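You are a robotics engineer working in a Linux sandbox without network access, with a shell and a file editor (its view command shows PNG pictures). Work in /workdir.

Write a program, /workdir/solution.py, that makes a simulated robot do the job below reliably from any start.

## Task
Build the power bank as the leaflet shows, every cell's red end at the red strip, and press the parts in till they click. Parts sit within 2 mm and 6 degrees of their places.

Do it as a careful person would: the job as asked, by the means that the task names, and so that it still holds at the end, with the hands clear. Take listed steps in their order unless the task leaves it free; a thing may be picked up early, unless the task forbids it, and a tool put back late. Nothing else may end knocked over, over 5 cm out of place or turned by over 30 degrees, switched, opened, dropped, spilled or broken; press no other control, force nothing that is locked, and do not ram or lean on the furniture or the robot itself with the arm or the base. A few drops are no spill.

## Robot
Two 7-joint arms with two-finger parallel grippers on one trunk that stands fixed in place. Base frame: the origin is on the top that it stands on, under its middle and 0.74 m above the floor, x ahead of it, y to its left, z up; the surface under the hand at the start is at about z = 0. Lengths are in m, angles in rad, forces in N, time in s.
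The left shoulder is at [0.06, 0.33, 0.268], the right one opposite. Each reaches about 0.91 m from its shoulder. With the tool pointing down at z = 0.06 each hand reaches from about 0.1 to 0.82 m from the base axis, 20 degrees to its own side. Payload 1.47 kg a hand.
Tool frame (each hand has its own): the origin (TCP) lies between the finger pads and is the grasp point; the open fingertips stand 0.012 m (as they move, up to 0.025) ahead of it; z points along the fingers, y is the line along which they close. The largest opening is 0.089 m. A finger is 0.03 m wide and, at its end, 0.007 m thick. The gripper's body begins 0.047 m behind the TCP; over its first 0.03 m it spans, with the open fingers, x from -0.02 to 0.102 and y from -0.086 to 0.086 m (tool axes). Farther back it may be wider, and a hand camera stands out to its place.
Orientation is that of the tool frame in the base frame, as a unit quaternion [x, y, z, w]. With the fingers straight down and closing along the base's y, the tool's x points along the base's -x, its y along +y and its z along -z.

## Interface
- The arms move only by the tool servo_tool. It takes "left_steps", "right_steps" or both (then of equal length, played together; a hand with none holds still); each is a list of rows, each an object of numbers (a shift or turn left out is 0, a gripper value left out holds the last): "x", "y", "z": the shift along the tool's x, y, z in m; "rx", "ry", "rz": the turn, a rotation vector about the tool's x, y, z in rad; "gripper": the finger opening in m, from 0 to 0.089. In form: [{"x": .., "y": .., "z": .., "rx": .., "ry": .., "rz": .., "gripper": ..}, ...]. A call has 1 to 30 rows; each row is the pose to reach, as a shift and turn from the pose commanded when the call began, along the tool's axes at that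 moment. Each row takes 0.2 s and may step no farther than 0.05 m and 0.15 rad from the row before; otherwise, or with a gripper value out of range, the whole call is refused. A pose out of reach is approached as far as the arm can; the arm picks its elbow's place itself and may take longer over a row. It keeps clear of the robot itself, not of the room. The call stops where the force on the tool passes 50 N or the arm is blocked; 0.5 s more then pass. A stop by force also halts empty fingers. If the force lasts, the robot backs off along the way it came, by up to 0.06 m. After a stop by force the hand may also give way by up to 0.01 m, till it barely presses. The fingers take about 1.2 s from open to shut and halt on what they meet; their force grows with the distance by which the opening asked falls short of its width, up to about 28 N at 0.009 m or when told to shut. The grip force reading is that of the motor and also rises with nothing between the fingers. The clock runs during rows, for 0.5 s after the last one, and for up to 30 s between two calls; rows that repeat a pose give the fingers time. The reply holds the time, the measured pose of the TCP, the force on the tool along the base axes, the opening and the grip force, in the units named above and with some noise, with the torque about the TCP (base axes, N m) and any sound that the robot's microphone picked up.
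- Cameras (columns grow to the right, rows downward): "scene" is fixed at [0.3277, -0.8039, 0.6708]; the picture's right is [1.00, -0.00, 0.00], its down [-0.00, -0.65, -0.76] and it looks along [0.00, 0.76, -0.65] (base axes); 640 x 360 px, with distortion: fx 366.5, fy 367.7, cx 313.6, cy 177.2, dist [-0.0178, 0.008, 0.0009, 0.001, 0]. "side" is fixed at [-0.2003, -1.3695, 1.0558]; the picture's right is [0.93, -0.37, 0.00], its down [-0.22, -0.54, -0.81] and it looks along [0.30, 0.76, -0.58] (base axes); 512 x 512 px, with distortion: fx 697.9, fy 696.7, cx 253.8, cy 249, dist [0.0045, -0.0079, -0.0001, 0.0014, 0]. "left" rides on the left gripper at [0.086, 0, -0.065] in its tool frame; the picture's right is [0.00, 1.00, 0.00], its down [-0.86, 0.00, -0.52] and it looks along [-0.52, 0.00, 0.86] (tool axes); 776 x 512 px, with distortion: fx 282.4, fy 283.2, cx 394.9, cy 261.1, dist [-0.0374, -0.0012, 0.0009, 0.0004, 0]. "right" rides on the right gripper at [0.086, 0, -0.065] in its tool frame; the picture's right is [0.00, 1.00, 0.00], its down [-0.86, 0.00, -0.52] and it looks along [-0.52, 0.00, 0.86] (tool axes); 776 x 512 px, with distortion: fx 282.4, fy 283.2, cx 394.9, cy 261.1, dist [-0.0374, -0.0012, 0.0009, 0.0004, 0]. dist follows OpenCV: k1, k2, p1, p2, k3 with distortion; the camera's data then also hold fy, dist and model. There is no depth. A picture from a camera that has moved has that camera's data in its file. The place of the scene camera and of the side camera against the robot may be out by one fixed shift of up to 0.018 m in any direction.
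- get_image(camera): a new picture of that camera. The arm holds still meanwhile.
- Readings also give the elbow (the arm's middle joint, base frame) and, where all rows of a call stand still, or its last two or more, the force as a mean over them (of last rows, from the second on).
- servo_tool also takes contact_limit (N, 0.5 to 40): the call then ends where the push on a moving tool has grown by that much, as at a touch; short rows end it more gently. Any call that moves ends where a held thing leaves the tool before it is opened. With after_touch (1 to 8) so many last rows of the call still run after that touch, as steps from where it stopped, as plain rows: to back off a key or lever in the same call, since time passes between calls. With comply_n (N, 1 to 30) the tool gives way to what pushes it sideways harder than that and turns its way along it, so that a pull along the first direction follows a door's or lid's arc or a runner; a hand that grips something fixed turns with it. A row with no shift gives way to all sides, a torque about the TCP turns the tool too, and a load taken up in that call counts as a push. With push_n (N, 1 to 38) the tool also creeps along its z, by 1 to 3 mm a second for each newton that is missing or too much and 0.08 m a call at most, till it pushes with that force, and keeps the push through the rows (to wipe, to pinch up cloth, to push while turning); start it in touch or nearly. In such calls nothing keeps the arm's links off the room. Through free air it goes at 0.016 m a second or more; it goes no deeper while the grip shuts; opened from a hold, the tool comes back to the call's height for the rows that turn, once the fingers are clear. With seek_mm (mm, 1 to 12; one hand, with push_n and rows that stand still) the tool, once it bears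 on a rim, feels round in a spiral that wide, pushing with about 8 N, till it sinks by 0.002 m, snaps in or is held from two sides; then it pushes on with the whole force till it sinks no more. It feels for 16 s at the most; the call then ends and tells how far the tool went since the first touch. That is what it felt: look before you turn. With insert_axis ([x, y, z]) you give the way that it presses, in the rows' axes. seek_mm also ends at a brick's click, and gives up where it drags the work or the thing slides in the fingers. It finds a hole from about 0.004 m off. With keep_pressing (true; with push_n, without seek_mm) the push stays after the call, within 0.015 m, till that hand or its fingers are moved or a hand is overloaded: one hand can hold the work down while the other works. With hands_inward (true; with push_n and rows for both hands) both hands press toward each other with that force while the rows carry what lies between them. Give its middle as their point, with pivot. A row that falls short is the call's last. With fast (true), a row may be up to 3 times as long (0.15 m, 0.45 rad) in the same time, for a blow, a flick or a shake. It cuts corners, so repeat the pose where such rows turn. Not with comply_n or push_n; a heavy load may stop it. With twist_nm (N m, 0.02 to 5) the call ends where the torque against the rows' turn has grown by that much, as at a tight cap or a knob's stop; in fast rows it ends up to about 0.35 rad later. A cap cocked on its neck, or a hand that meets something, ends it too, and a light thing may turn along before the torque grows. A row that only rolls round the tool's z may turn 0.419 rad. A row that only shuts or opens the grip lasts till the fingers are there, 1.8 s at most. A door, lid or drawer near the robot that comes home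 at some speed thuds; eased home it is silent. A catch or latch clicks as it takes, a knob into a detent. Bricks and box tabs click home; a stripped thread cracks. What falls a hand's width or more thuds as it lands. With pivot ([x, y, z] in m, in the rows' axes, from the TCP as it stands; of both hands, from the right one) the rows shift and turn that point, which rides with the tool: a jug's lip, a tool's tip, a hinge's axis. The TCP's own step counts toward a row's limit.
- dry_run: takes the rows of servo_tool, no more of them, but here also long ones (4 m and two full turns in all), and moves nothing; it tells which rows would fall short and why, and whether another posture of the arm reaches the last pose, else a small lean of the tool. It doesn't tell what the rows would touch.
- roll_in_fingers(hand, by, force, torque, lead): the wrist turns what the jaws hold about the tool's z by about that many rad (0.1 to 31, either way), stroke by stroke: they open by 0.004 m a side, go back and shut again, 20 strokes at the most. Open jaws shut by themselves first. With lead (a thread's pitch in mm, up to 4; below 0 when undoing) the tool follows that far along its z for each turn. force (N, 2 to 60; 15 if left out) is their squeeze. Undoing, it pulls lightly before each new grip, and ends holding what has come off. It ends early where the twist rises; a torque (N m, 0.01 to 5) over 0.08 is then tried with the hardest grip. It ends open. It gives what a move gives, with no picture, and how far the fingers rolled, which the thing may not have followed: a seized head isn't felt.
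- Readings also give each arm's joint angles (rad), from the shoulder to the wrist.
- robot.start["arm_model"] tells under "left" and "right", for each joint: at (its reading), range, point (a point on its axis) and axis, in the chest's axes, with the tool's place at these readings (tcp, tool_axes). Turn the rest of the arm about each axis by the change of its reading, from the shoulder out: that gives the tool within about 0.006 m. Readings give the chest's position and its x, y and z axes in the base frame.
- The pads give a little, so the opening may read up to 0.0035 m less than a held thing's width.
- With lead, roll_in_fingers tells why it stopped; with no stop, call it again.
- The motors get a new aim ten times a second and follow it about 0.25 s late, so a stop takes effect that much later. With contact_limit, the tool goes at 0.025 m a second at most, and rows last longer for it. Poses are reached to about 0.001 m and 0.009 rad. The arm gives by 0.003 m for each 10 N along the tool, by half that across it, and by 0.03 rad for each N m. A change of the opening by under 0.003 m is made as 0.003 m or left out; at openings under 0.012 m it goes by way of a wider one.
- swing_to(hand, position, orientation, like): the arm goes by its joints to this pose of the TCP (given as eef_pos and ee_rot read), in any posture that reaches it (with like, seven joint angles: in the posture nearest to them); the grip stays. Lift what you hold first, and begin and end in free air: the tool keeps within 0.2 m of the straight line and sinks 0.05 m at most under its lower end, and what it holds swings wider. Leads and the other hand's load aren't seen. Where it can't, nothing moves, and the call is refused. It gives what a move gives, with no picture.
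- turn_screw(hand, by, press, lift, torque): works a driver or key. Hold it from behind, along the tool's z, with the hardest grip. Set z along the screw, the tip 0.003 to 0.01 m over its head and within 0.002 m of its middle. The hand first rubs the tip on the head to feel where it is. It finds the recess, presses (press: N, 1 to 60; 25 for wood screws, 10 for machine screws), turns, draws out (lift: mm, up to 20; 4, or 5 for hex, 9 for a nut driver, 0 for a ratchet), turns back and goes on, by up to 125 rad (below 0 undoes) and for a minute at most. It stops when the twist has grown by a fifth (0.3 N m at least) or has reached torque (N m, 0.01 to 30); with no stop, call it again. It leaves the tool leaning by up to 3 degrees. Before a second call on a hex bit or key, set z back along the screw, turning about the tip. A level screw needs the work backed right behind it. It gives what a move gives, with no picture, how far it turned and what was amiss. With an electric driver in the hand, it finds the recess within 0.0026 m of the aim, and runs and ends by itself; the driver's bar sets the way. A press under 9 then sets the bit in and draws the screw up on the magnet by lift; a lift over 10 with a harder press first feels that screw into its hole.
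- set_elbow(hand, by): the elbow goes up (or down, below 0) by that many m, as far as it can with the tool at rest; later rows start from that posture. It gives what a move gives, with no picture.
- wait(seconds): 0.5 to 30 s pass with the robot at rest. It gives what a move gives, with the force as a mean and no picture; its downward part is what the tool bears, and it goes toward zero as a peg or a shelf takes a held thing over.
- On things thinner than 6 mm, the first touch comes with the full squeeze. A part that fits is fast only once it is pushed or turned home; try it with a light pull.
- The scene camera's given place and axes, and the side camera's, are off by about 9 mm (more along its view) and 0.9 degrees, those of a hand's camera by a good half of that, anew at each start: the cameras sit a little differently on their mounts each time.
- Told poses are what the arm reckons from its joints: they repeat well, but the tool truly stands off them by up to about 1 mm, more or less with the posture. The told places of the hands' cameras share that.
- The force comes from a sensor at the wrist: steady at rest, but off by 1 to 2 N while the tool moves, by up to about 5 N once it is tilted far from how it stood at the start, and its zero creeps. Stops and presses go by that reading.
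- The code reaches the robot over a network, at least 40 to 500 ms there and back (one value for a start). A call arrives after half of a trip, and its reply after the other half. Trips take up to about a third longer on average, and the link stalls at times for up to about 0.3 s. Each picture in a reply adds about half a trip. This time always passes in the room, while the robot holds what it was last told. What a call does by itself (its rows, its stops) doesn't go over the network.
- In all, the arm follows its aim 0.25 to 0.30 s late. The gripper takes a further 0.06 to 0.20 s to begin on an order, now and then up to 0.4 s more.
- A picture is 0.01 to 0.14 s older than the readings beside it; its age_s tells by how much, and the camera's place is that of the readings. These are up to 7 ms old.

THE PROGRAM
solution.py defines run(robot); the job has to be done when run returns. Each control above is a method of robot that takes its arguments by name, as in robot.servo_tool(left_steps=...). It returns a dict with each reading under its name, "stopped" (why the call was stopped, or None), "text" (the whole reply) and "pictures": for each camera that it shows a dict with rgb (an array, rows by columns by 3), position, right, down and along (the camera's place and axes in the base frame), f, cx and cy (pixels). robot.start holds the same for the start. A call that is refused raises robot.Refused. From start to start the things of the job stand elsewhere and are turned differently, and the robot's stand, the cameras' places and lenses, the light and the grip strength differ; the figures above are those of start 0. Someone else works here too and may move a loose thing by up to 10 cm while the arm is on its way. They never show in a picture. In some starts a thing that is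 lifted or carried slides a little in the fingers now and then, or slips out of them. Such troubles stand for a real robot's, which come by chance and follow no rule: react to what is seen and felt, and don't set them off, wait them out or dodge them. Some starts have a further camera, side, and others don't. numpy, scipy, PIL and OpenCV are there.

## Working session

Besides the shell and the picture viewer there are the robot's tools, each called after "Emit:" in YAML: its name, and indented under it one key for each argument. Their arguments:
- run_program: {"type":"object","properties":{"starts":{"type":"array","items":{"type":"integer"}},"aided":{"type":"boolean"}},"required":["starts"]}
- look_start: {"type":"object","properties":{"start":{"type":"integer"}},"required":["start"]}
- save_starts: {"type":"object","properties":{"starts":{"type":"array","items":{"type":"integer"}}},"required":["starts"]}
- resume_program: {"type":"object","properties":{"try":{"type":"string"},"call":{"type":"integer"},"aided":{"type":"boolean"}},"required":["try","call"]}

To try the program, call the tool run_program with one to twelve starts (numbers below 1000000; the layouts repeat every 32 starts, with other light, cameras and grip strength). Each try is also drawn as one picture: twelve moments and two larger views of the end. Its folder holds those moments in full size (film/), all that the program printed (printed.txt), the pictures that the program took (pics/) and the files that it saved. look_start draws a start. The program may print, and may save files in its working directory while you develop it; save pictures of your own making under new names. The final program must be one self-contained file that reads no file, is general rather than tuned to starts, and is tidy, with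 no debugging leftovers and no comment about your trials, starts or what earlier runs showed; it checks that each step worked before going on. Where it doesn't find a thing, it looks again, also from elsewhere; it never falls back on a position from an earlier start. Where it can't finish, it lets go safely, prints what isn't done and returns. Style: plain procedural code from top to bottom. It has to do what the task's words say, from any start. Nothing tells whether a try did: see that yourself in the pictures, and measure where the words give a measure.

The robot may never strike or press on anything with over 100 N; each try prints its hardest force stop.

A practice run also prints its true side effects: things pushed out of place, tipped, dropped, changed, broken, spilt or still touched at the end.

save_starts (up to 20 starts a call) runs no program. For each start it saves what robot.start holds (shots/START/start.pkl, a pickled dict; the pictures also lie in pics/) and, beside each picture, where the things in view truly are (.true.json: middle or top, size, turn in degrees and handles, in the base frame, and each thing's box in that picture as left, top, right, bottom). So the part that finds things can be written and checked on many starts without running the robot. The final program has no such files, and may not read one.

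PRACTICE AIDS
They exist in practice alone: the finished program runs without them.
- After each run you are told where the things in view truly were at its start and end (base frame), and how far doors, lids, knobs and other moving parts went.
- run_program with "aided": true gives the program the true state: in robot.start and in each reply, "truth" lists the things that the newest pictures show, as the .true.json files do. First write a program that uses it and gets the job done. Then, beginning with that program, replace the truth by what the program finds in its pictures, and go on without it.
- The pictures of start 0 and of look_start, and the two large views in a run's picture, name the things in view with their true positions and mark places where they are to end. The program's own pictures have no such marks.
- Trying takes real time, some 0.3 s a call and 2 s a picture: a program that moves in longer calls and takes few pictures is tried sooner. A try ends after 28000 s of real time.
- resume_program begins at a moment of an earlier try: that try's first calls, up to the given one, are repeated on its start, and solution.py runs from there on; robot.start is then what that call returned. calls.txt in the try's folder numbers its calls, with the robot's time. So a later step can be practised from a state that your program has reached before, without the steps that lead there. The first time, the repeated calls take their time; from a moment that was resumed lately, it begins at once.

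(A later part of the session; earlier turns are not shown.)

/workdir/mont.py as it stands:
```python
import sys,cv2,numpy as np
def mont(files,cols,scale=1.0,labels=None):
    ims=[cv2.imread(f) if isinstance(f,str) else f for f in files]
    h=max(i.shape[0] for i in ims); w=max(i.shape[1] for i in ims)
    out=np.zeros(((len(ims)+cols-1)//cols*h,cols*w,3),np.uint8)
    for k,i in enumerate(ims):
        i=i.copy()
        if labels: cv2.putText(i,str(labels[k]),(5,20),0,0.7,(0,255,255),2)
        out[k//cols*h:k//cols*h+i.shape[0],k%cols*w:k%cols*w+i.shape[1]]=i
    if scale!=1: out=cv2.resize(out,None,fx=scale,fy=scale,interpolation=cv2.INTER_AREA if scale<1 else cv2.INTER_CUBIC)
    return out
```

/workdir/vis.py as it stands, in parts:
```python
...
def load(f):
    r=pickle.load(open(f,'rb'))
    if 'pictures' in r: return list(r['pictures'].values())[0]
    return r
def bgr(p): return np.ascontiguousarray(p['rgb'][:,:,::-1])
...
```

View /workdir/start0/pics/000_scene.png

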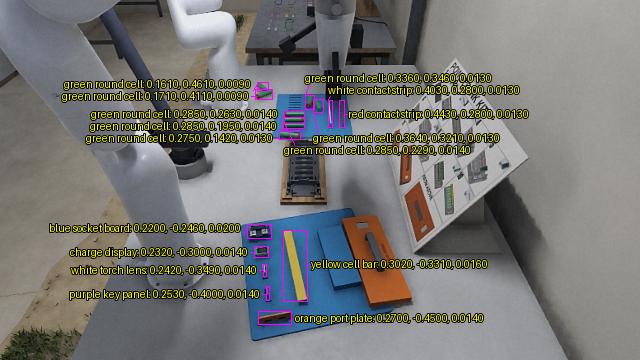

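```bash
cd /workdir && ls runs/* | head -150 && ls v && cat shots/0/pics/000_right.true.json | head -50
```

```text
runs/003_start7:
pics

runs/004_start7:
a0.pkl
a1.pkl
a2.pkl
a3.pkl
a4.pkl
a5.pkl
a6.pkl
b0.pkl
b1.pkl
b2.pkl
b3.pkl
c0.pkl
c1.pkl
c2.pkl
c3.pkl
calls.txt
film
film.png
l0.pkl
l1.pkl
pics
printed.txt
solution.py

runs/005_start7:
calls.txt
film
film.png
l0.pkl
l1.pkl
l2.pkl
l3.pkl
l4.pkl
l5.pkl
l6.pkl
l7.pkl
l8.pkl
l9.pkl
pics
printed.txt
solution.py
t0.pkl
t1.pkl
t10.pkl
t11.pkl
t2.pkl
t3.pkl
t4.pkl
t5.pkl
t6.pkl
t7.pkl
t8.pkl
t9.pkl
w.pkl

runs/006_start7:
calls.txt
film
film.png
g00.pkl
g08.pkl
g12.pkl
g20.pkl
g30.pkl
g40.pkl
g60.pkl
g89.pkl
p0.pkl
p1.pkl
p10.pkl
p2.pkl
p3.pkl
p4.pkl
p5.pkl
p6.pkl
p7.pkl
p8.pkl
p9.pkl
pics
printed.txt
s0.pkl
s1.pkl
s2.pkl
s3.pkl
s4.pkl
solution.py
y0.pkl
y1.pkl
y2.pkl
y3.pkl
y4.pkl
y5.pkl
y6.pkl

runs/007_start7:
calls.txt
dry.pkl
film
film.png
pics
printed.txt
solution.py

runs/008_start8:
calls.txt
film
film.png
pics
pole.pkl
printed.txt
solution.py
a.jpg
a.png
b.jpg
depth.npz
{"time_s": 0.0, "things": [{"name": "red contact strip", "centre": [0.443, 0.28, 0.013], "size": [0.17, 0.004, 0.017], "yaw": -90.0, "tilt": 0, "foot_top_z": [0.004, 0.021], "box": [595, 218, 719, 225]}, {"name": "white contact strip", "centre": [0.403, 0.28, 0.013], "size": [0.17, 0.004, 0.017], "yaw": -90.0, "tilt": 0, "foot_top_z": [0.004, 0.021], "box": [606, 186, 736, 196]}, {"name": "orange port plate", "centre": [0.27, -0.45, 0.014], "size": [0.003, 0.058, 0.019], "yaw": -78.0, "tilt": 0, "foot_top_z": [0.004, 0.023], "box": [8, 33, 71, 106]}, {"name": "white torch lens", "centre": [0.242, -0.349, 0.014], "size": [0.02, 0.004, 0.019], "yaw": -78.0, "tilt": 0, "foot_top_z": [0.004, 0.023], "box": [98, 23, 130, 39]}, {"name": "purple key panel",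 "centre": [0.253, -0.4, 0.014], "size": [0.02, 0.004, 0.019], "yaw": -78.0, "tilt": 0, "foot_top_z": [0.004, 0.023], "box": [57, 40, 89, 56]}, {"name": "green round cell", "centre": [0.161, 0.461, 0.009], "size": [0.018, 0.065, 0.018], "yaw": 31.0, "tilt": 0, "foot_top_z": [0.0, 0.018]}, {"name": "green round cell", "centre": [0.171, 0.411, 0.009], "size": [0.018, 0.065, 0.018], "yaw": 131.0, "tilt": 3, "foot_top_z": [0.0, 0.019]}, {"name": "green round cell", "centre": [0.336, 0.346, 0.013], "size": [0.018, 0.065, 0.018], "yaw": -10.0, "tilt": 146, "foot_top_z": [0.0, 0.026], "box": [716, 124, 773, 154]}, {"name": "green round cell", "centre": [0.364, 0.321, 0.013], "size": [0.018, 0.065, 0.018], "yaw": 15.0, "tilt": 11, "foot_top_z": [0.002, 0.024], "box": [683, 145, 748, 177]}, {"name": "green round cell", "centre": [0.285, 0.263, 0.014], "size": [0.018, 0.065, 0.018], "yaw": 90.0, "tilt": 0, "foot_top_z": [0.004, 0.023], "box": [678, 47, 735, 122]}, {"name": "green round cell", "centre": [0.285, 0.229, 0.014], "size": [0.018, 0.065, 0.018], "yaw": -90.0, "tilt": 0, "foot_top_z": [0.004, 0.023], "box": [651, 44, 706, 119]}, {"name": "green round cell", "centre": [0.285, 0.195, 0.014], "size": [0.018, 0.065, 0.018], "yaw": 90.0, "tilt": 0, "foot_top_z": [0.004, 0.023], "box": [624, 43, 676, 117]}, {"name": "green round cell", "centre": [0.275, 0.142, 0.013], "size": [0.018, 0.065, 0.018], "yaw": -104.0, "tilt": 11, "foot_top_z": [0.002, 0.024], "box": [576, 26, 634, 106]}, {"name": "blue socket board", "centre": [0.22, -0.246, 0.02], "size": [0.028, 0.05, 0.011], "yaw": -78.0, "tilt": 0, "foot_top_z": [0.014, 0.025], "box": [174, -40, 236, 33]}, {"name": "charge display", "centre": [0.232, -0.3, 0.014], "size": [0.018, 0.028, 0.008], "yaw": -78.0, "tilt": 0, "foot_top_z":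 [0.01, 0.018], "box": [135, -9, 178, 37]}, {"name": "yellow cell bar", "centre": [0.302, -0.331, 0.016], "size": [0.176, 0.018, 0.003], "yaw": -78.0, "tilt": 0, "foot_top_z": [0.014, 0.017], "box": [80, 64, 231, 129]}]}
```

```bash
cd /workdir && python -c "
from vis import *
cv2.imwrite('v/m1.png',mont([bgr(load('runs/006_start7/p%d.pkl'%i)) for i in range(11)]+[bgr(load('runs/006_start7/y3.pkl'))],3,0.85,labels=list(range(12))))
"
```

```text
(no output)
```

View /workdir/v/m1.png

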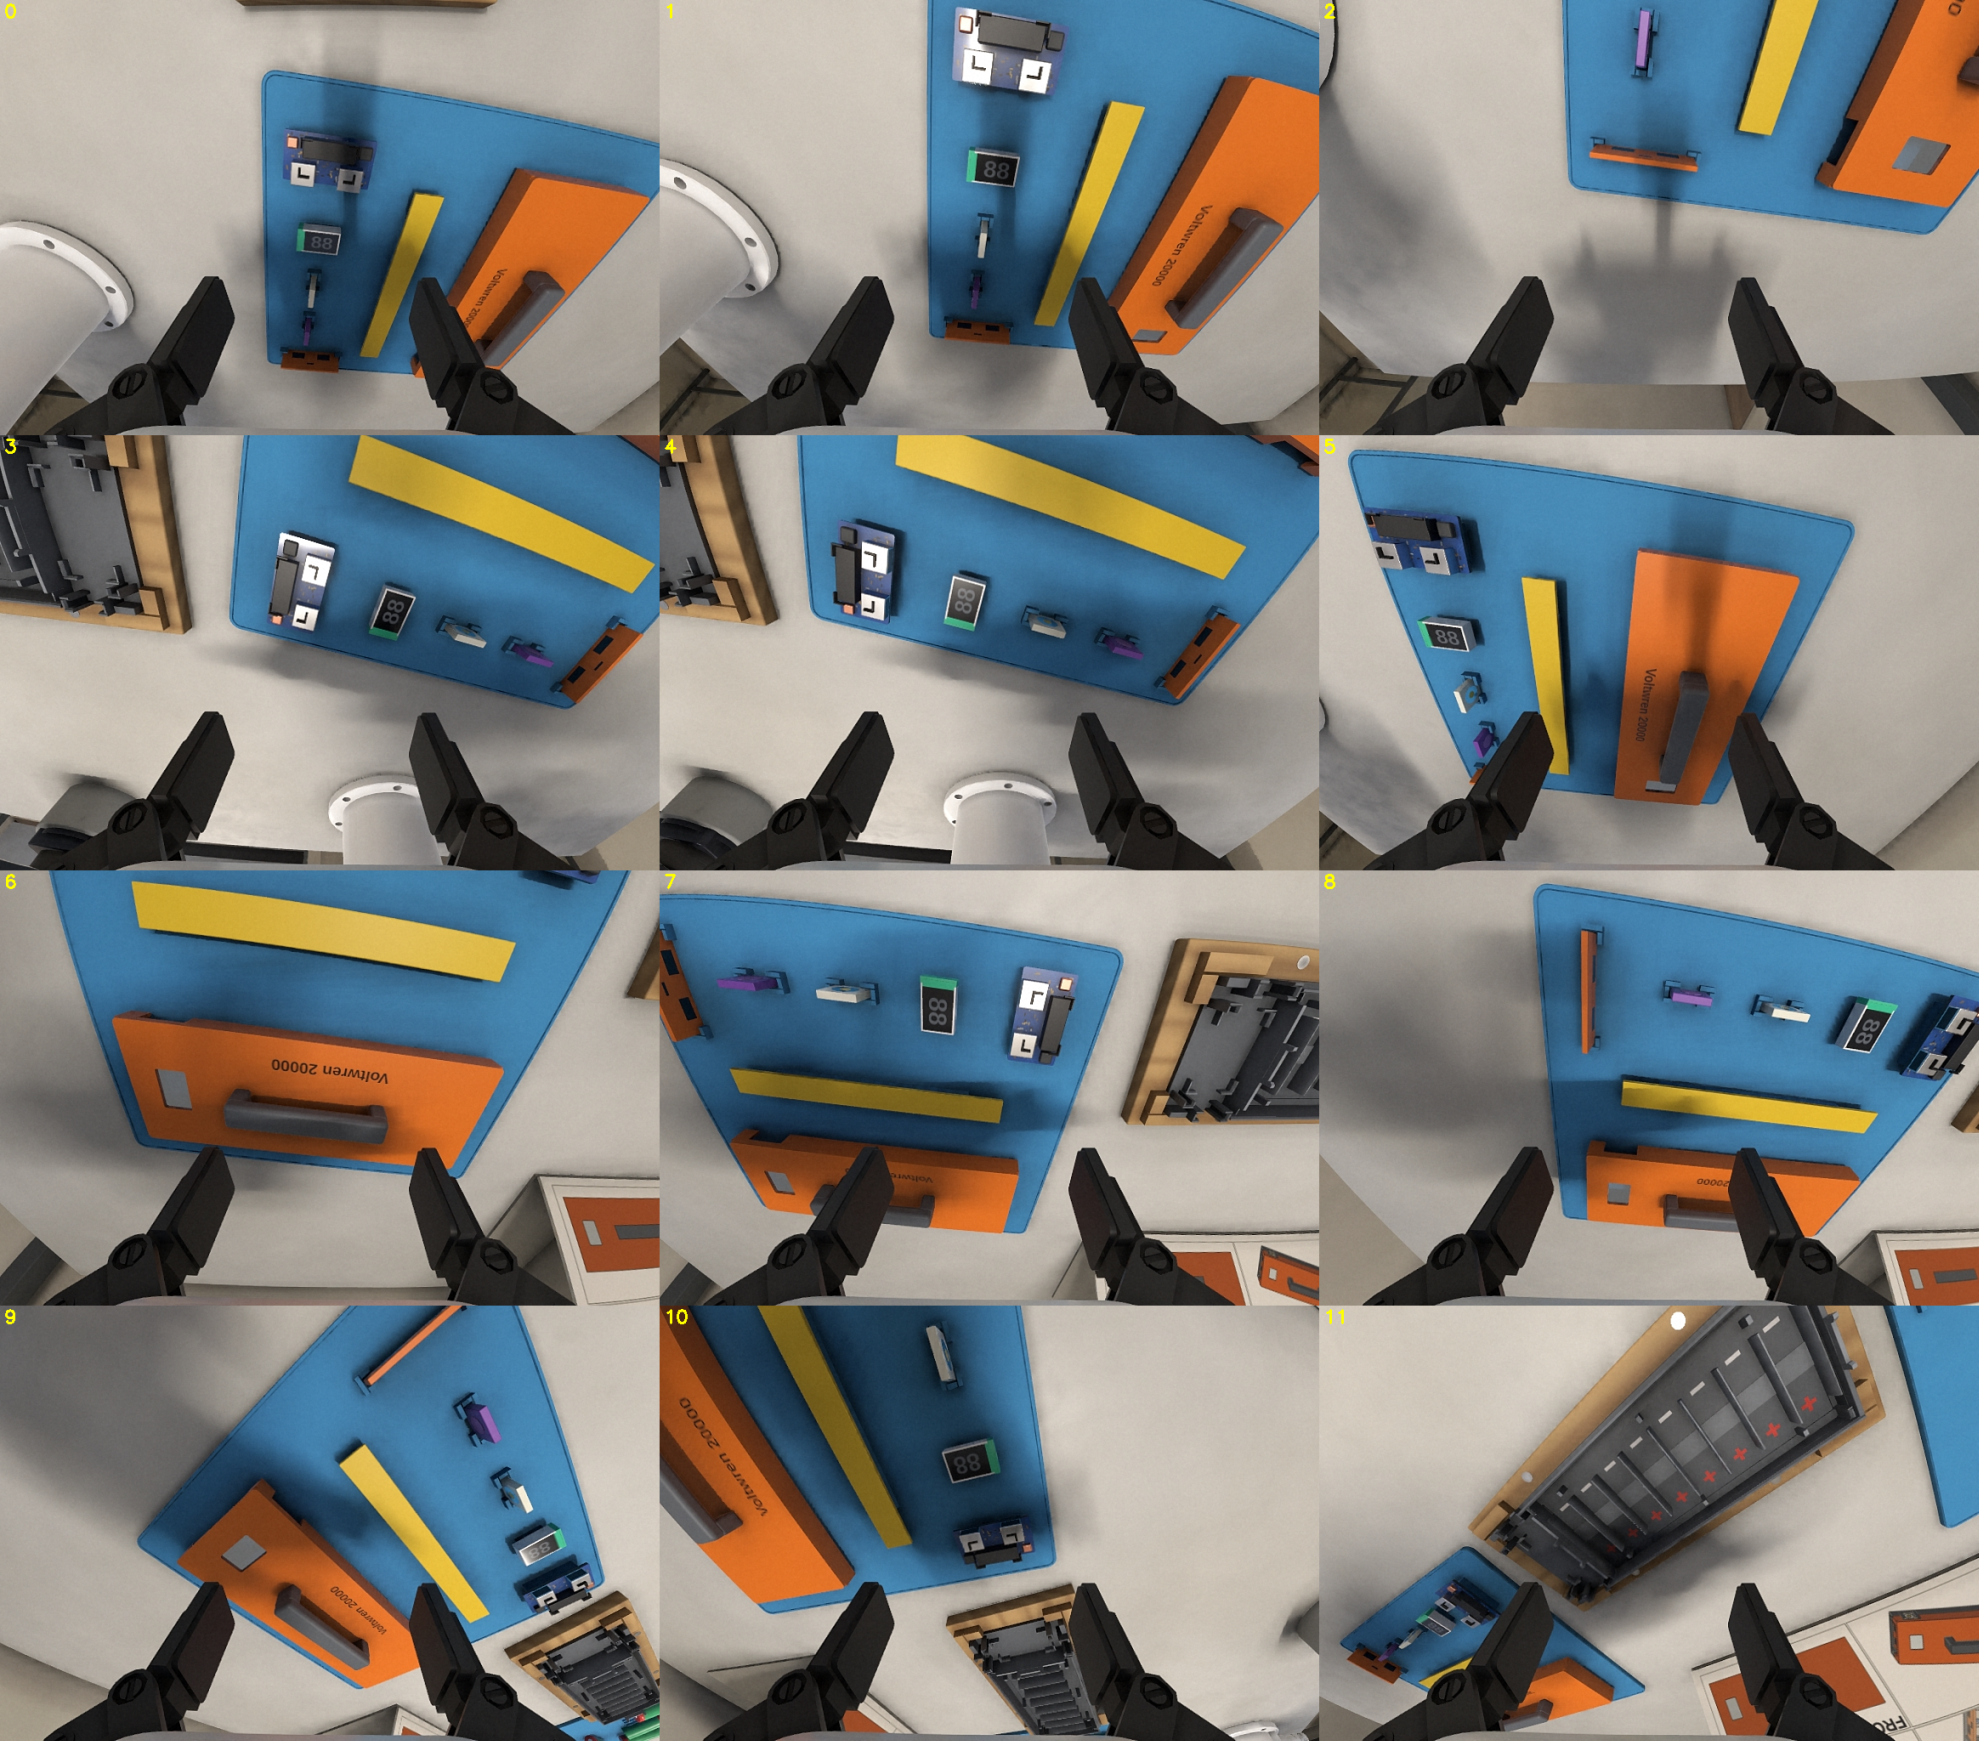

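```bash
cd /workdir && cat > truth.py <<'E'
import json,glob,numpy as np
def truth(s):
    best=None
    for f in glob.glob(f'shots/{s}/pics/*.true.json'):
        t=json.load(open(f))['things']
        if best is None or len(t)>len(best): best=t
    return best
if __name__=='__main__':
  for s in range(32):
    T=truth(s); d={t['name']:t for t in T}
    b=d['yellow cell bar']; y=np.radians(b['yaw']); R=np.array([[np.cos(y),np.sin(y)],[-np.sin(y),np.cos(y)]])
    o=f"{s:2d} bar{b['centre'][:2]} {b['yaw']:.0f} "
    for n in ['blue socket board','charge display','white torch lens','purple key panel','orange port plate']:
        t=d[n]; o+=str(np.round(R@(np.array(t['centre'][:2])-b['centre'][:2])*1000).astype(int))+f"{t['yaw']-b['yaw']:.0f} "
    r=d['red contact strip'];w=d['white contact strip']
    o+=f" red{r['centre'][:2]} {r['yaw']:.0f} {np.linalg.norm(np.array(r['centre'])-w['centre'])*1000:.0f} {w['yaw']-r['yaw']:.0f}"
    print(o)
E
python truth.py; python -c "
from truth import *
for t in truth(7): print(t['name'],t['centre'],t['yaw'],t['tilt'])"; cat runs/007_start7/calls.txt | head -5; ls runs/007_start7/film
```

```text
 0 bar[0.302, -0.331] -78 [-100  -63]0 [-45 -62]0 [  5 -62]0 [ 57 -62]0 [110 -56]0  red[0.443, 0.28] -90 40 0
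 1 bar[0.208, -0.031] -83 [-100  -64]0 [-44 -64]0 [  5 -63]0 [ 58 -64]0 [111 -56]0  red[0.443, 0.58] -90 40 0
 2 bar[0.33, -0.361] -70 [-99 -63]0 [-45 -62]0 [  5 -62]0 [ 57 -62]0 [110 -56]0  red[0.47, 0.262] -98 40 0
 3 bar[0.301, -0.326] -109 [-100  -63]0 [-45 -63]0 [  5 -63]0 [ 57 -63]0 [110 -56]0  red[0.489, 0.3] -89 40 0
 4 bar[0.303, -0.352] -70 [-100  -64]0 [-45 -63]0 [  5 -63]0 [ 57 -63]0 [110 -56]0  red[0.448, 0.31] -88 40 0
 5 bar[0.282, -0.204] -103 [-99 -64]0 [-44 -63]0 [  6 -63]0 [ 58 -63]0 [111 -55]0  red[0.433, 0.462] -85 40 0
 6 bar[0.324, -0.22] -83 [-101  -64]0 [-45 -64]0 [  5 -63]0 [ 57 -63]0 [110 -56]0  red[0.444, 0.372] -87 40 0
 7 bar[0.352, -0.327] -98 [-100  -64]0 [-46 -64]0 [  5 -64]0 [ 56 -64]0 [110 -56]0  red[0.476, 0.271] -90 40 0
 8 bar[0.249, -0.56] -78 [-99 -64]0 [-44 -64]0 [  6 -64]0 [ 57 -63]0 [111 -56]0  red[0.429, 0.077] -87 40 0
 9 bar[0.327, -0.536] -101 [-100  -62]0 [-45 -63]0 [  5 -63]0 [ 57 -63]0 [111 -56]0  red[0.311, 0.076] -89 40 0
10 bar[0.216, -0.039] -78 [-100  -63]0 [-45 -62]0 [  5 -62]0 [ 57 -62]0 [110 -56]0  red[0.443, 0.58] -90 40 0
11 bar[0.2, -0.562] -109 [-100  -63]0 [-45 -63]0 [  5 -63]0 [ 57 -63]0 [110 -55]0  red[0.416, 0.049] -84 39 0
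12 bar[0.33, -0.357] -90 [-100  -63]0 [-45 -63]0 [  5 -63]0 [ 57 -63]0 [110 -56]0  red[0.456, 0.264] -96 40 0
13 bar[0.3, -0.268] -76 [-99 -64]0 [-45 -63]0 [  6 -63]0 [ 58 -63]0 [111 -55]0  red[0.443, 0.38] -90 40 0
14 bar[0.297, -0.569] -81 [-100  -64]0 [-46 -64]0 [  5 -63]0 [ 57 -63]0 [110 -55]0  red[0.462, 0.089] -94 40 0
15 bar[0.251, -0.307] -90 [-99 -64]0 [-44 -64]0 [  6 -63]0 [ 58 -63]0 [111 -56]0  red[0.461, 0.329] -90 40 0
16 bar[0.277, -0.405] -95 [-100  -63]0 [-45 -62]0 [  5 -63]0 [ 58 -62]0 [110 -56]0  red[0.485, 0.237] -83 40 0
17 bar[0.239, -0.556] -98 [-100  -64]0 [-45 -64]0 [  5 -64]0 [ 57 -64]0 [110 -56]0  red[0.443, 0.08] -90 40 0
18 bar[0.251, -0.421] -87 [-99 -64]0 [-44 -63]0 [  5 -63]0 [ 57 -63]0 [110 -56]0  red[0.469, 0.157] -96 39 0
19 bar[0.291, -0.356] -115 [-100  -62]0 [-45 -63]0 [  5 -63]0 [ 57 -63]0 [110 -56]0  red[0.45, 0.291] -90 40 0
20 bar[0.344, -0.548] -92 [-101  -63]0 [-46 -63]0 [  4 -63]0 [ 56 -63]0 [110 -56]0  red[0.461, 0.095] -85 40 0
21 bar[0.306, -0.544] -100 [-100  -63]0 [-45 -63]0 [  5 -63]0 [ 58 -62]0 [110 -55]0  red[0.443, 0.08] -90 40 0
22 bar[0.23, -0.535] -102 [-100  -63]0 [-45 -63]0 [  5 -63]0 [ 57 -62]0 [110 -55]0  red[0.448, 0.118] -89 40 0
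23 bar[0.16, -0.627] -60 [-99 -64]0 [-45 -63]0 [  5 -63]0 [ 57 -63]0 [111 -56]0  red[0.422, 0.038] -90 40 0
24 bar[0.232, -0.034] -106 [-100  -63]0 [-45 -63]0 [  5 -63]0 [ 57 -63]0 [110 -56]0  red[0.493, 0.593] -97 39 0
25 bar[0.34, -0.545] -97 [-100  -63]0 [-46 -63]0 [  5 -64]0 [ 57 -64]0 [110 -57]0  red[0.364, 0.11] -89 40 0
26 bar[0.252, -0.303] -100 [-101  -63]0 [-46 -63]0 [  5 -63]0 [ 57 -63]0 [109 -56]0  red[0.439, 0.277] -90 40 0
27 bar[0.287, -0.559] -79 [-100  -62]0 [-45 -63]0 [  5 -63]0 [ 57 -63]0 [110 -56]0  red[0.443, 0.08] -90 40 0
28 bar[0.259, -0.519] -109 [-100  -63]0 [-45 -63]0 [  5 -63]0 [ 57 -63]0 [110 -56]0  red[0.467, 0.082] -98 39 0
29 bar[0.293, -0.518] -107 [-100  -63]0 [-45 -63]0 [  4 -62]0 [ 57 -62]0 [110 -55]0  red[0.47, 0.075] -89 40 0
30 bar[0.255, -0.435] -96 [-100  -64]0 [-45 -63]0 [  6 -63]0 [ 57 -63]0 [110 -56]0  red[0.474, 0.243] -81 40 0
31 bar[0.317, -0.323] -81 [-100  -64]0 [-46 -64]0 [  5 -64]0 [ 57 -63]0 [110 -56]0  red[0.486, 0.315] -81 39 0
red contact strip [0.476, 0.271, 0.013] -90.0 0
white contact strip [0.436, 0.271, 0.013] -90.0 0
orange port plate [0.281, -0.428, 0.014] -98.0 0
white torch lens [0.288, -0.323, 0.014] -98.0 0
purple key panel [0.281, -0.374, 0.014] -98.0 0
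green round cell [0.212, 0.328, 0.009] 63.0 116
green round cell [0.222, 0.299, 0.011] -98.0 12
green round cell [0.334, 0.295, 0.016] -109.0 11
green round cell [0.397, 0.253, 0.013] -172.0 11
green round cell [0.318, 0.253, 0.014] 90.0 0
green round cell [0.292, 0.173, 0.015] -116.0 34
green round cell [0.203, 0.197, 0.009] 123.0 0
green round cell [0.228, 0.065, 0.009] -59.0 11
blue socket board [0.303, -0.219, 0.02] -98.0 0
charge display [0.295, -0.273, 0.014] -98.0 0
yellow cell bar [0.352, -0.327, 0.016] -98.0 0
1 3.0 s servo_tool
2 8.0 s servo_tool
3 8.1 s dry_run
4 8.2 s dry_run
5 8.3 s dry_run
00_0s.png
01_8s.png
02_14s.png
03_24s.png
04_30s.png
05_36s.png
06_41s.png
07_47s.png
08_55s.png
09_68s.png
10_77s.png
11_82s.png
```

```bash
cd /workdir && python -c "
from vis import *
cv2.imwrite('v/m1.png',mont([bgr(load('runs/006_start7/s%d.pkl'%i)) for i in range(5)]+[bgr(load('runs/005_start7/t%d.pkl'%i)) for i in (1,5,9)]+[bgr(load('runs/006_start7/g12.pkl'))],3,0.85,labels=list(range(12))))
"
```

```text
(no output)
```

View /workdir/v/m1.png

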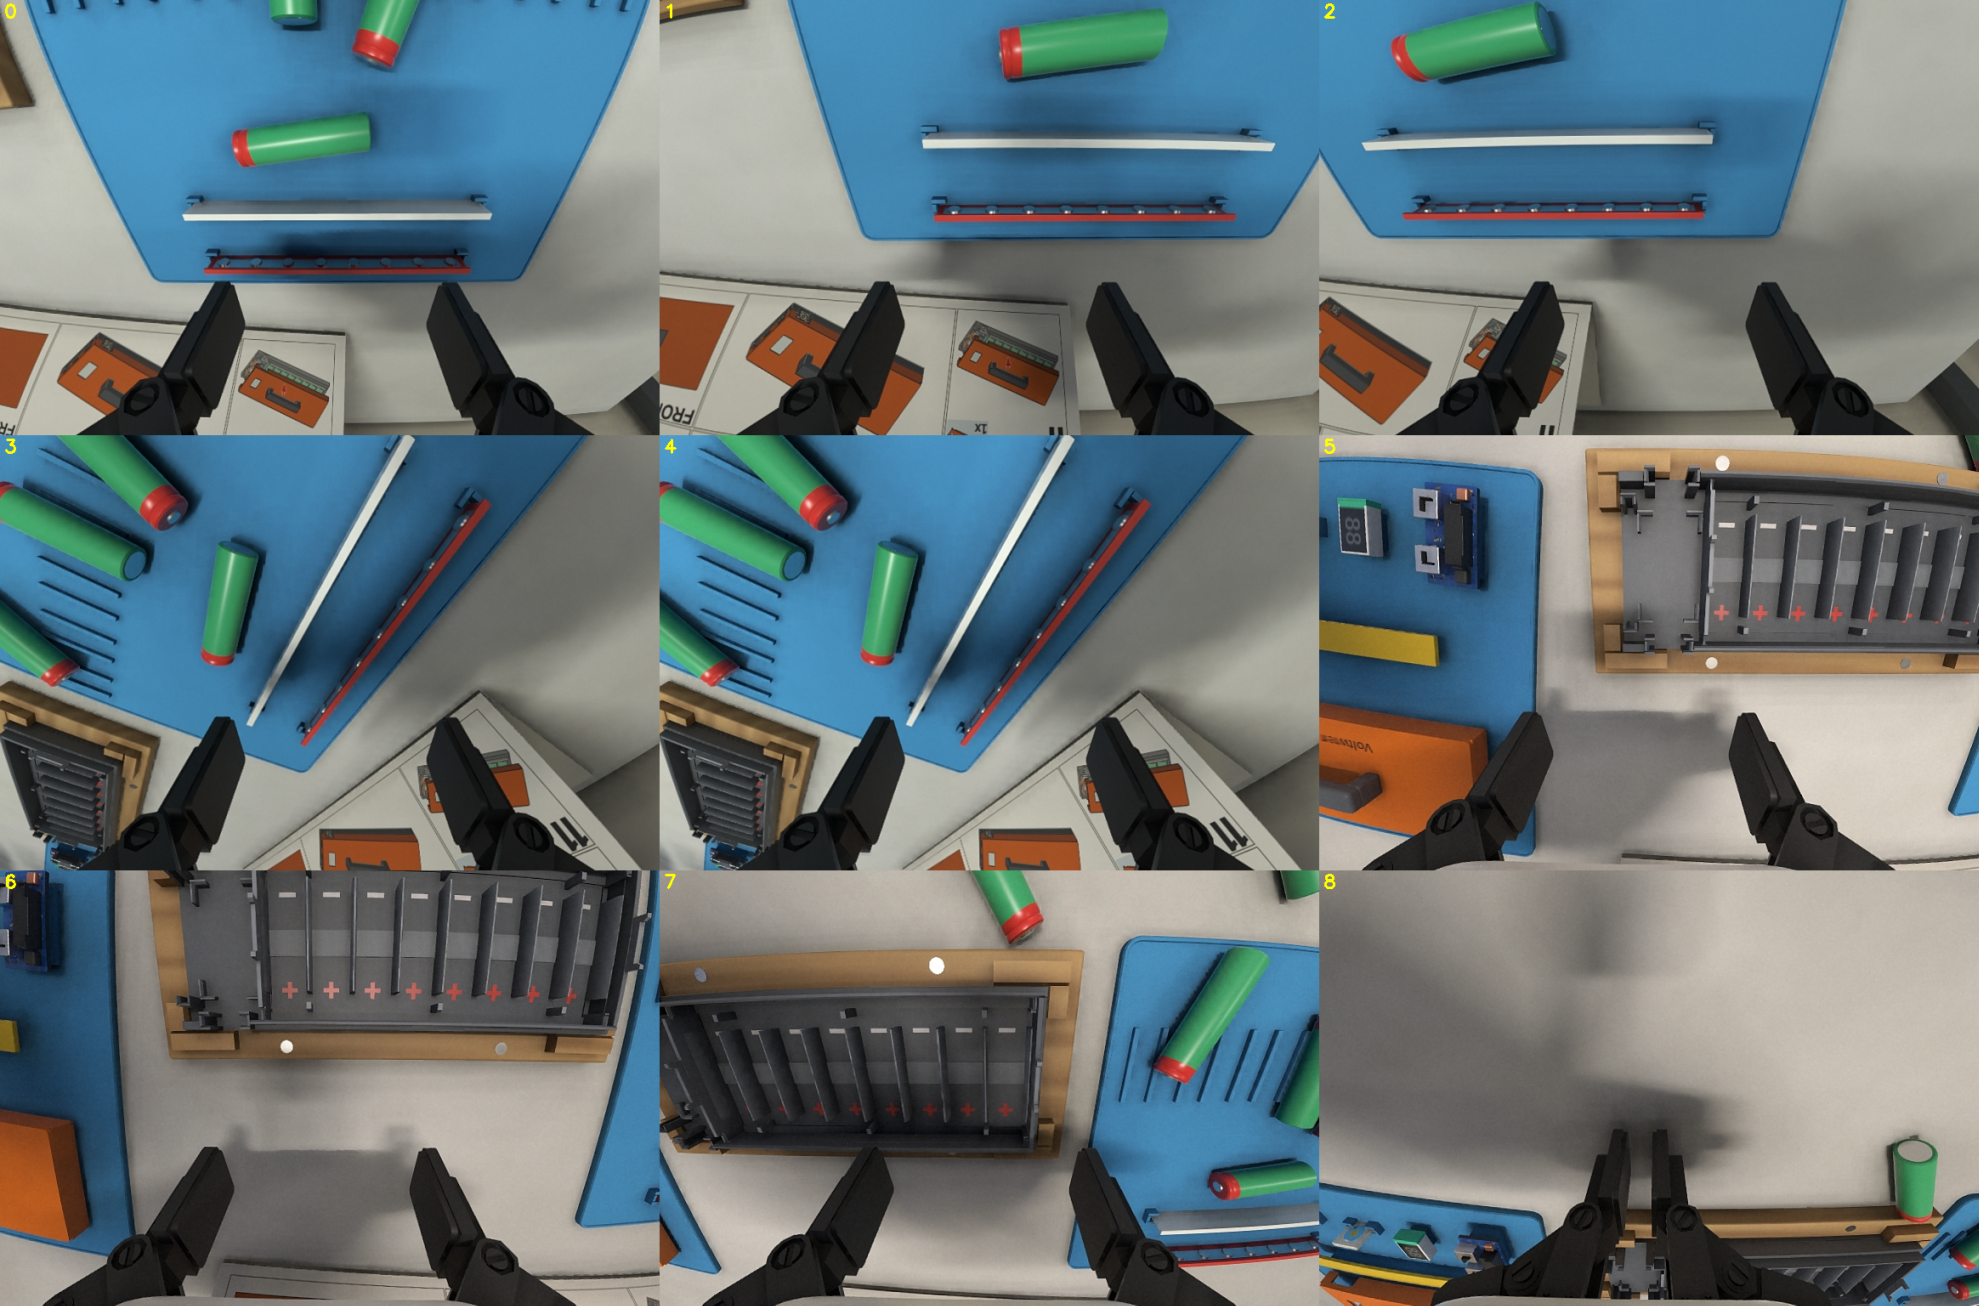

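```bash
cd /workdir && cat > lib1.py <<'E'
import numpy as np, cv2, pickle, time
from scipy.spatial.transform import Rotation as Rot
np.set_printoptions(precision=1,suppress=True,linewidth=200)
S={}
BASE={'left':np.array([.06,.33]),'right':np.array([.06,-.33])}
def wrap(a): return (a+np.pi)%(2*np.pi)-np.pi
def Rz(a): return Rot.from_euler('z',a).as_matrix()
def DOWN(h): return Rz(h)@np.diag([1.,-1,-1])
def ext(o): return np.interp(o,[0,.008,.02,.03,.04,.06,.089],[.0245,.0253,.0253,.0251,.0242,.0212,.0122])
def init(robot):
    S['r']=robot; S['last']=robot.start
    for h in ('left','right'): S[h]=pose(h)
def pose(h):
    r=S['last']; return np.array(r[h+'_eef_pos']),Rot.from_quat(r[h+'_ee_rot']).as_matrix()
def extra(r): return ' | '.join(l for l in r['text'].split('\n') if l.strip() and not any(l.startswith(k) for k in ('left_','right_','chest','clock','truth')))[:400]
def play(h,poses,grip=None,tag='',**kw):
    while poses:
        p0,R0=S[h];rows=[]
        for p,R in poses[:30]:
            r=dict(zip(('x','y','z','rx','ry','rz'),map(float,np.r_[R0.T@(p-p0),Rot.from_matrix(R0.T@R).as_rotvec()])))
            if grip is not None: r['gripper']=grip
            rows.append(r)
        poses=poses[30:]
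        r=S['last']=S['r'].servo_tool(**{h+'_steps':rows},**kw)
        pm,Rm=pose(h); w=Rot.from_matrix(Rm@R.T).as_rotvec()
        bad=r['stopped'] or np.linalg.norm(pm-p)>0.003 or np.linalg.norm(w)>0.02
        S[h]=(p,R) if not bad else (pm,Rm)
        if tag or bad or extra(r): print(tag,h[0],'at',pm*1000,'err',(pm-p)*1000,w*1000,'F',np.array(r[h+'_wrist_force']),'op',r[h+'_opening'],r[h+'_gripper_force'],'stop',r['stopped'],extra(r))
        if r['stopped']: break
    return r
def line(h,p,R=None,step=0.04,hold=0,**kw):
    p0,R0=S[h];R=R0 if R is None else R;p=np.array(p,float)
    w=Rot.from_matrix(R0.T@R).as_rotvec()
    n=max(1,int(np.ceil(max(np.linalg.norm(p-p0)/step,np.linalg.norm(w)/.13))))
    return play(h,[(p0+(p-p0)*k/n,R0@Rot.from_rotvec(w*k/n).as_matrix()) for k in list(range(1,n+1))+[n]*hold],**kw)
def polar(h,p,R):
    d=p[:2]-BASE[h];az=np.arctan2(d[1],d[0]);hd=np.arctan2(R[1,0],R[0,0])
    return np.r_[np.hypot(*d),az,p[2],wrap(hd-az),Rot.from_matrix(DOWN(hd).T@R).as_rotvec()]
def travel(h,p,R,**kw):
    a=polar(h,*S[h]);b=polar(h,np.array(p),R)
    def at(v): return np.r_[BASE[h]+v[0]*np.array([np.cos(v[1]),np.sin(v[1])]),v[2]],DOWN(v[1]+v[3])@Rot.from_rotvec(v[4:]).as_matrix()
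    d=b-a;L=np.linalg.norm([d[0],d[1]*max(a[0],b[0]),d[2]]);A=abs(d[1]+d[3])+np.linalg.norm(d[4:])
    n=max(1,int(np.ceil(max(L/.035,A/.11,abs(d[1])/.11))))
    return play(h,[at(a+d*k/n) for k in range(1,n+1)],**kw)
def up(h,z,**kw): return line(h,np.r_[S[h][0][:2],z],**kw)
def grip(h,o,tag='grip'): return play(h,[S[h]],grip=o,tag=tag)
def wait(t=0.5):
    S['last']=S['r'].wait(seconds=t); return S['last']
def snap(h): return S['r'].get_image(camera=h)['pictures'][h]
def reset(h,p,hd):
    d=np.array(p[:2])-BASE[h];az=np.arctan2(d[1],d[0]);s=1 if h=='right' else -1
    S['last']=S['r'].swing_to(hand=h,position=list(map(float,p)),orientation=list(map(float,Rot.from_matrix(DOWN(hd)).as_quat())),like=[float(s*az),-.3,0,2.2,0,1.2,float(-s*wrap(hd-az))])
    S[h]=(np.array(p,float),DOWN(hd))
def truth(h,names):
    r=S['r'].get_image(camera=h)
    for t in r.get('truth',[]):
        if any(n in t['name'] for n in names): print('   T',t['name'],t['centre'],t['yaw'],t['tilt'],t['foot_top_z'])
E
cat > body.py <<'E'
C=np.array([.3201,-.0209,.0148]);CY=np.radians(-90.07)
def case(x,y,z=0): return C+Rz(CY)@np.array([x,y,z])/1000
def run(robot):
    init(robot)
    reset('right',[.25,-.5,.25],-.7)
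    reset('left',[.35,.3,.2],-1.0)
    h='left'
    for name,src,y in (('red',[.476,.271],35.2),('white',[.436,.271],-35.2)):
        travel(h,src+[.11],DOWN(-np.pi/2),grip=.018)
        up(h,.06,step=.02)
        up(h,.0402,step=.005,hold=2,tag='down')
        grip(h,0)
        up(h,.06,step=.005,tag='lift');up(h,.11)
        truth(h,[name+' contact'])
        p=case(-18,y)
        travel(h,[p[0],p[1],.11],DOWN(CY))
        up(h,.0148+.018+.011+.0252,step=.02,hold=2,tag='hover')
        e=pose(h)[0]-S[h][0]
        line(h,S[h][0]-[e[0],e[1],0.001],hold=2,tag='corr')
        truth(h,[name+' contact'])
        up(h,.0148+.011+.0252,step=.002,contact_limit=4,tag='insert')
        wait();print(pose(h)[0]*1000,S['last'][h+'_wrist_force'])
        truth(h,[name+' contact'])
        up(h,S[h][0][2]+.001,tag='back')
        grip(h,.016)
        up(h,.075,step=.01)
        truth(h,[name+' contact'])
        grip(h,0.004)
        for lim in (4,8,15):
            up(h,.0148+.017+.025-.008,step=.002,contact_limit=lim,tag='press%d'%lim)
            wait();print(pose(h)[0]*1000,S['last'][h+'_wrist_force'],extra(S['last']))
            up(h,S[h][0][2]+.008,step=.005)
        up(h,.11)
        truth(h,[name+' contact'])
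E
cat lib1.py body.py > solution.py
```

```text
(no output)
```

Emit:
run_program:
  starts: [7]
  aided: true

```text
start 7: the program ran to its end; ended at 83 s after 62 calls; force stops 0; side effects: pb minus is still touched; picture: runs/009_start7/film.png
truly, at the start (base frame, m): red contact strip middle [0.476, 0.271, 0.013], turned -90.0 degrees; white contact strip middle [0.436, 0.271, 0.013], turned -90.0 degrees; orange port plate middle [0.281, -0.428, 0.014], turned -98.0 degrees; white torch lens middle [0.288, -0.323, 0.014], turned -98.0 degrees; purple key panel middle [0.281, -0.374, 0.014], turned -98.0 degrees; green round cell middle [0.212, 0.328, 0.009], turned 63.0 degrees; green round cell middle [0.222, 0.299, 0.011], turned -98.0 degrees; green round cell middle [0.334, 0.295, 0.016], turned -109.0 degrees; green round cell middle [0.397, 0.253, 0.013], turned -172.0 degrees; green round cell middle [0.318, 0.253, 0.014], turned 90.0 degrees; green round cell middle [0.292, 0.173, 0.015], turned -116.0 degrees; green round cell middle [0.203, 0.197, 0.009], turned 123.0 degrees; green round cell middle [0.228, 0.065, 0.009], turned -59.0 degrees; blue socket board middle [0.303, -0.219, 0.02], turned -98.0 degrees; charge display middle [0.295, -0.273, 0.014], turned -98.0 degrees; yellow cell bar middle [0.352, -0.327, 0.016], turned -98.0 degrees
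truly, at the end (base frame, m): red contact strip middle [0.355, -0.002, 0.024], turned -90.0 degrees; white contact strip middle [0.284, -0.003, 0.078], turned -90.0 degrees; orange port plate middle [0.281, -0.428, 0.014], turned -98.0 degrees; white torch lens middle [0.288, -0.323, 0.014], turned -98.0 degrees; purple key panel middle [0.281, -0.374, 0.014], turned -98.0 degrees; green round cell middle [0.212, 0.328, 0.009], turned 63.0 degrees; green round cell middle [0.222, 0.299, 0.011], turned -98.0 degrees; green round cell middle [0.334, 0.295, 0.016], turned -109.0 degrees; green round cell middle [0.397, 0.253, 0.013], turned -172.0 degrees; green round cell middle [0.318, 0.253, 0.014], turned 90.0 degrees; green round cell middle [0.291, 0.173, 0.015], turned -116.0 degrees; green round cell middle [0.203, 0.197, 0.009], turned 123.0 degrees; green round cell middle [0.228, 0.065, 0.009], turned -59.0 degrees; blue socket board middle [0.303, -0.219, 0.02], turned -98.0 degrees; charge display middle [0.295, -0.273, 0.014], turned -98.0 degrees; yellow cell bar middle [0.352, -0.327, 0.016], turned -98.0 degrees

grip l at [283.7  -1.8  75.1] err [0.  0.  0.1] [ 9.9 -1.4 -2.8] F [ 0.3  0.1 -0.2] op 0.004 0.2 stop None left joints allow a turn about the tool's z of: [2.443, -3.665]
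press4 l at [284.2  -2.   63.3] err [ 0.5 -0.2 14.5] [ 8.5 -2.8 -2.8] F [0.  0.8 3.3] op 0.0 0.8 stop stopped in row 9 (left hand): the force on the tool changed by as much as was asked; the commanded pose now lies on the row's line, as far along as the tool got left joints allow a turn about the tool's z of: [2.443, -3.665] | stopped in row 9 (left hand): the force on the tool changed by as much as was asked; the commanded pose now lies on the row's line, as far along as the tool got
[284.2  -2.   63.3] [-0.1, 0.8, 3.2] 
 l at [283.1  -1.6  69.4] err [-1.1  0.4 -1.9] [1.4 1.4 0. ] F [ 0.1  0.2 -0.3] op 0.004 0.1 stop None left joints allow a turn about the tool's z of: [2.443, -3.665]
press8 l at [284.6  -2.   61.2] err [ 0.4  0.  12.4] [1.4 1.4 2.8] F [0.3 0.1 0.4] op 0.004 3.9 stop stopped in row 8 (left hand): the force on the tool changed by as much as was asked; the commanded pose now lies on the row's line, as far along as the tool got left joints allow a turn about the tool's z of: [2.443, -3.665] | stopped in row 8 (left hand): the force on the tool changed by as much as was asked; the commanded pose now lies on the row's line, as far along as the tool got
[283.4  -1.8  61.4] [1.4, 0.0, 0.2] 
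 l at [282.9  -1.8  68.7] err [-1.7  0.2 -0.5] [ 0.   0.  -2.8] F [ 0.1  0.  -0.4] op 0.004 3.9 stop None left joints allow a turn about the tool's z of: [2.443, -3.665]
press15 l at [284.8  -1.8  61. ] err [ 0.2  0.2 12.2] [-7.1 -4.2 -0. ] F [0.6 0.  0.6] op 0.004 3.9 stop stopped in row 10 (left hand): the force on the tool changed by as much as was asked; the commanded pose now lies on the row's line, as far along as the tool got left joints allow a turn about the tool's z of: [2.443, -3.665] | stopped in row 10 (left hand): the force on the tool changed by as much as was asked; the commanded pose now lies on the row's line, as far along as the tool got
[283.9  -1.8  61.3] [0.8, 0.9, 0.5] 
 l at [283.9  -1.5  68.7] err [-0.9  0.3 -0.3] [9.9 7.1 0. ] F [ 0.3  0.1 -0.3] op 0.004 4.0 stop None left joints allow a turn about the tool's z of: [2.443, -3.665]
 l at [284.3  -1.5 110.1] err [-0.5  0.3  0.1] [7.1 7.1 2.8] F [ 0.   0.  -0.5] op 0.004 4.1 stop None left joints allow a turn about the tool's z of: [2.443, -3.665]
   T white contact strip [0.284, -0.003, 0.078] -90.0 4 [0.064, 0.092]
```

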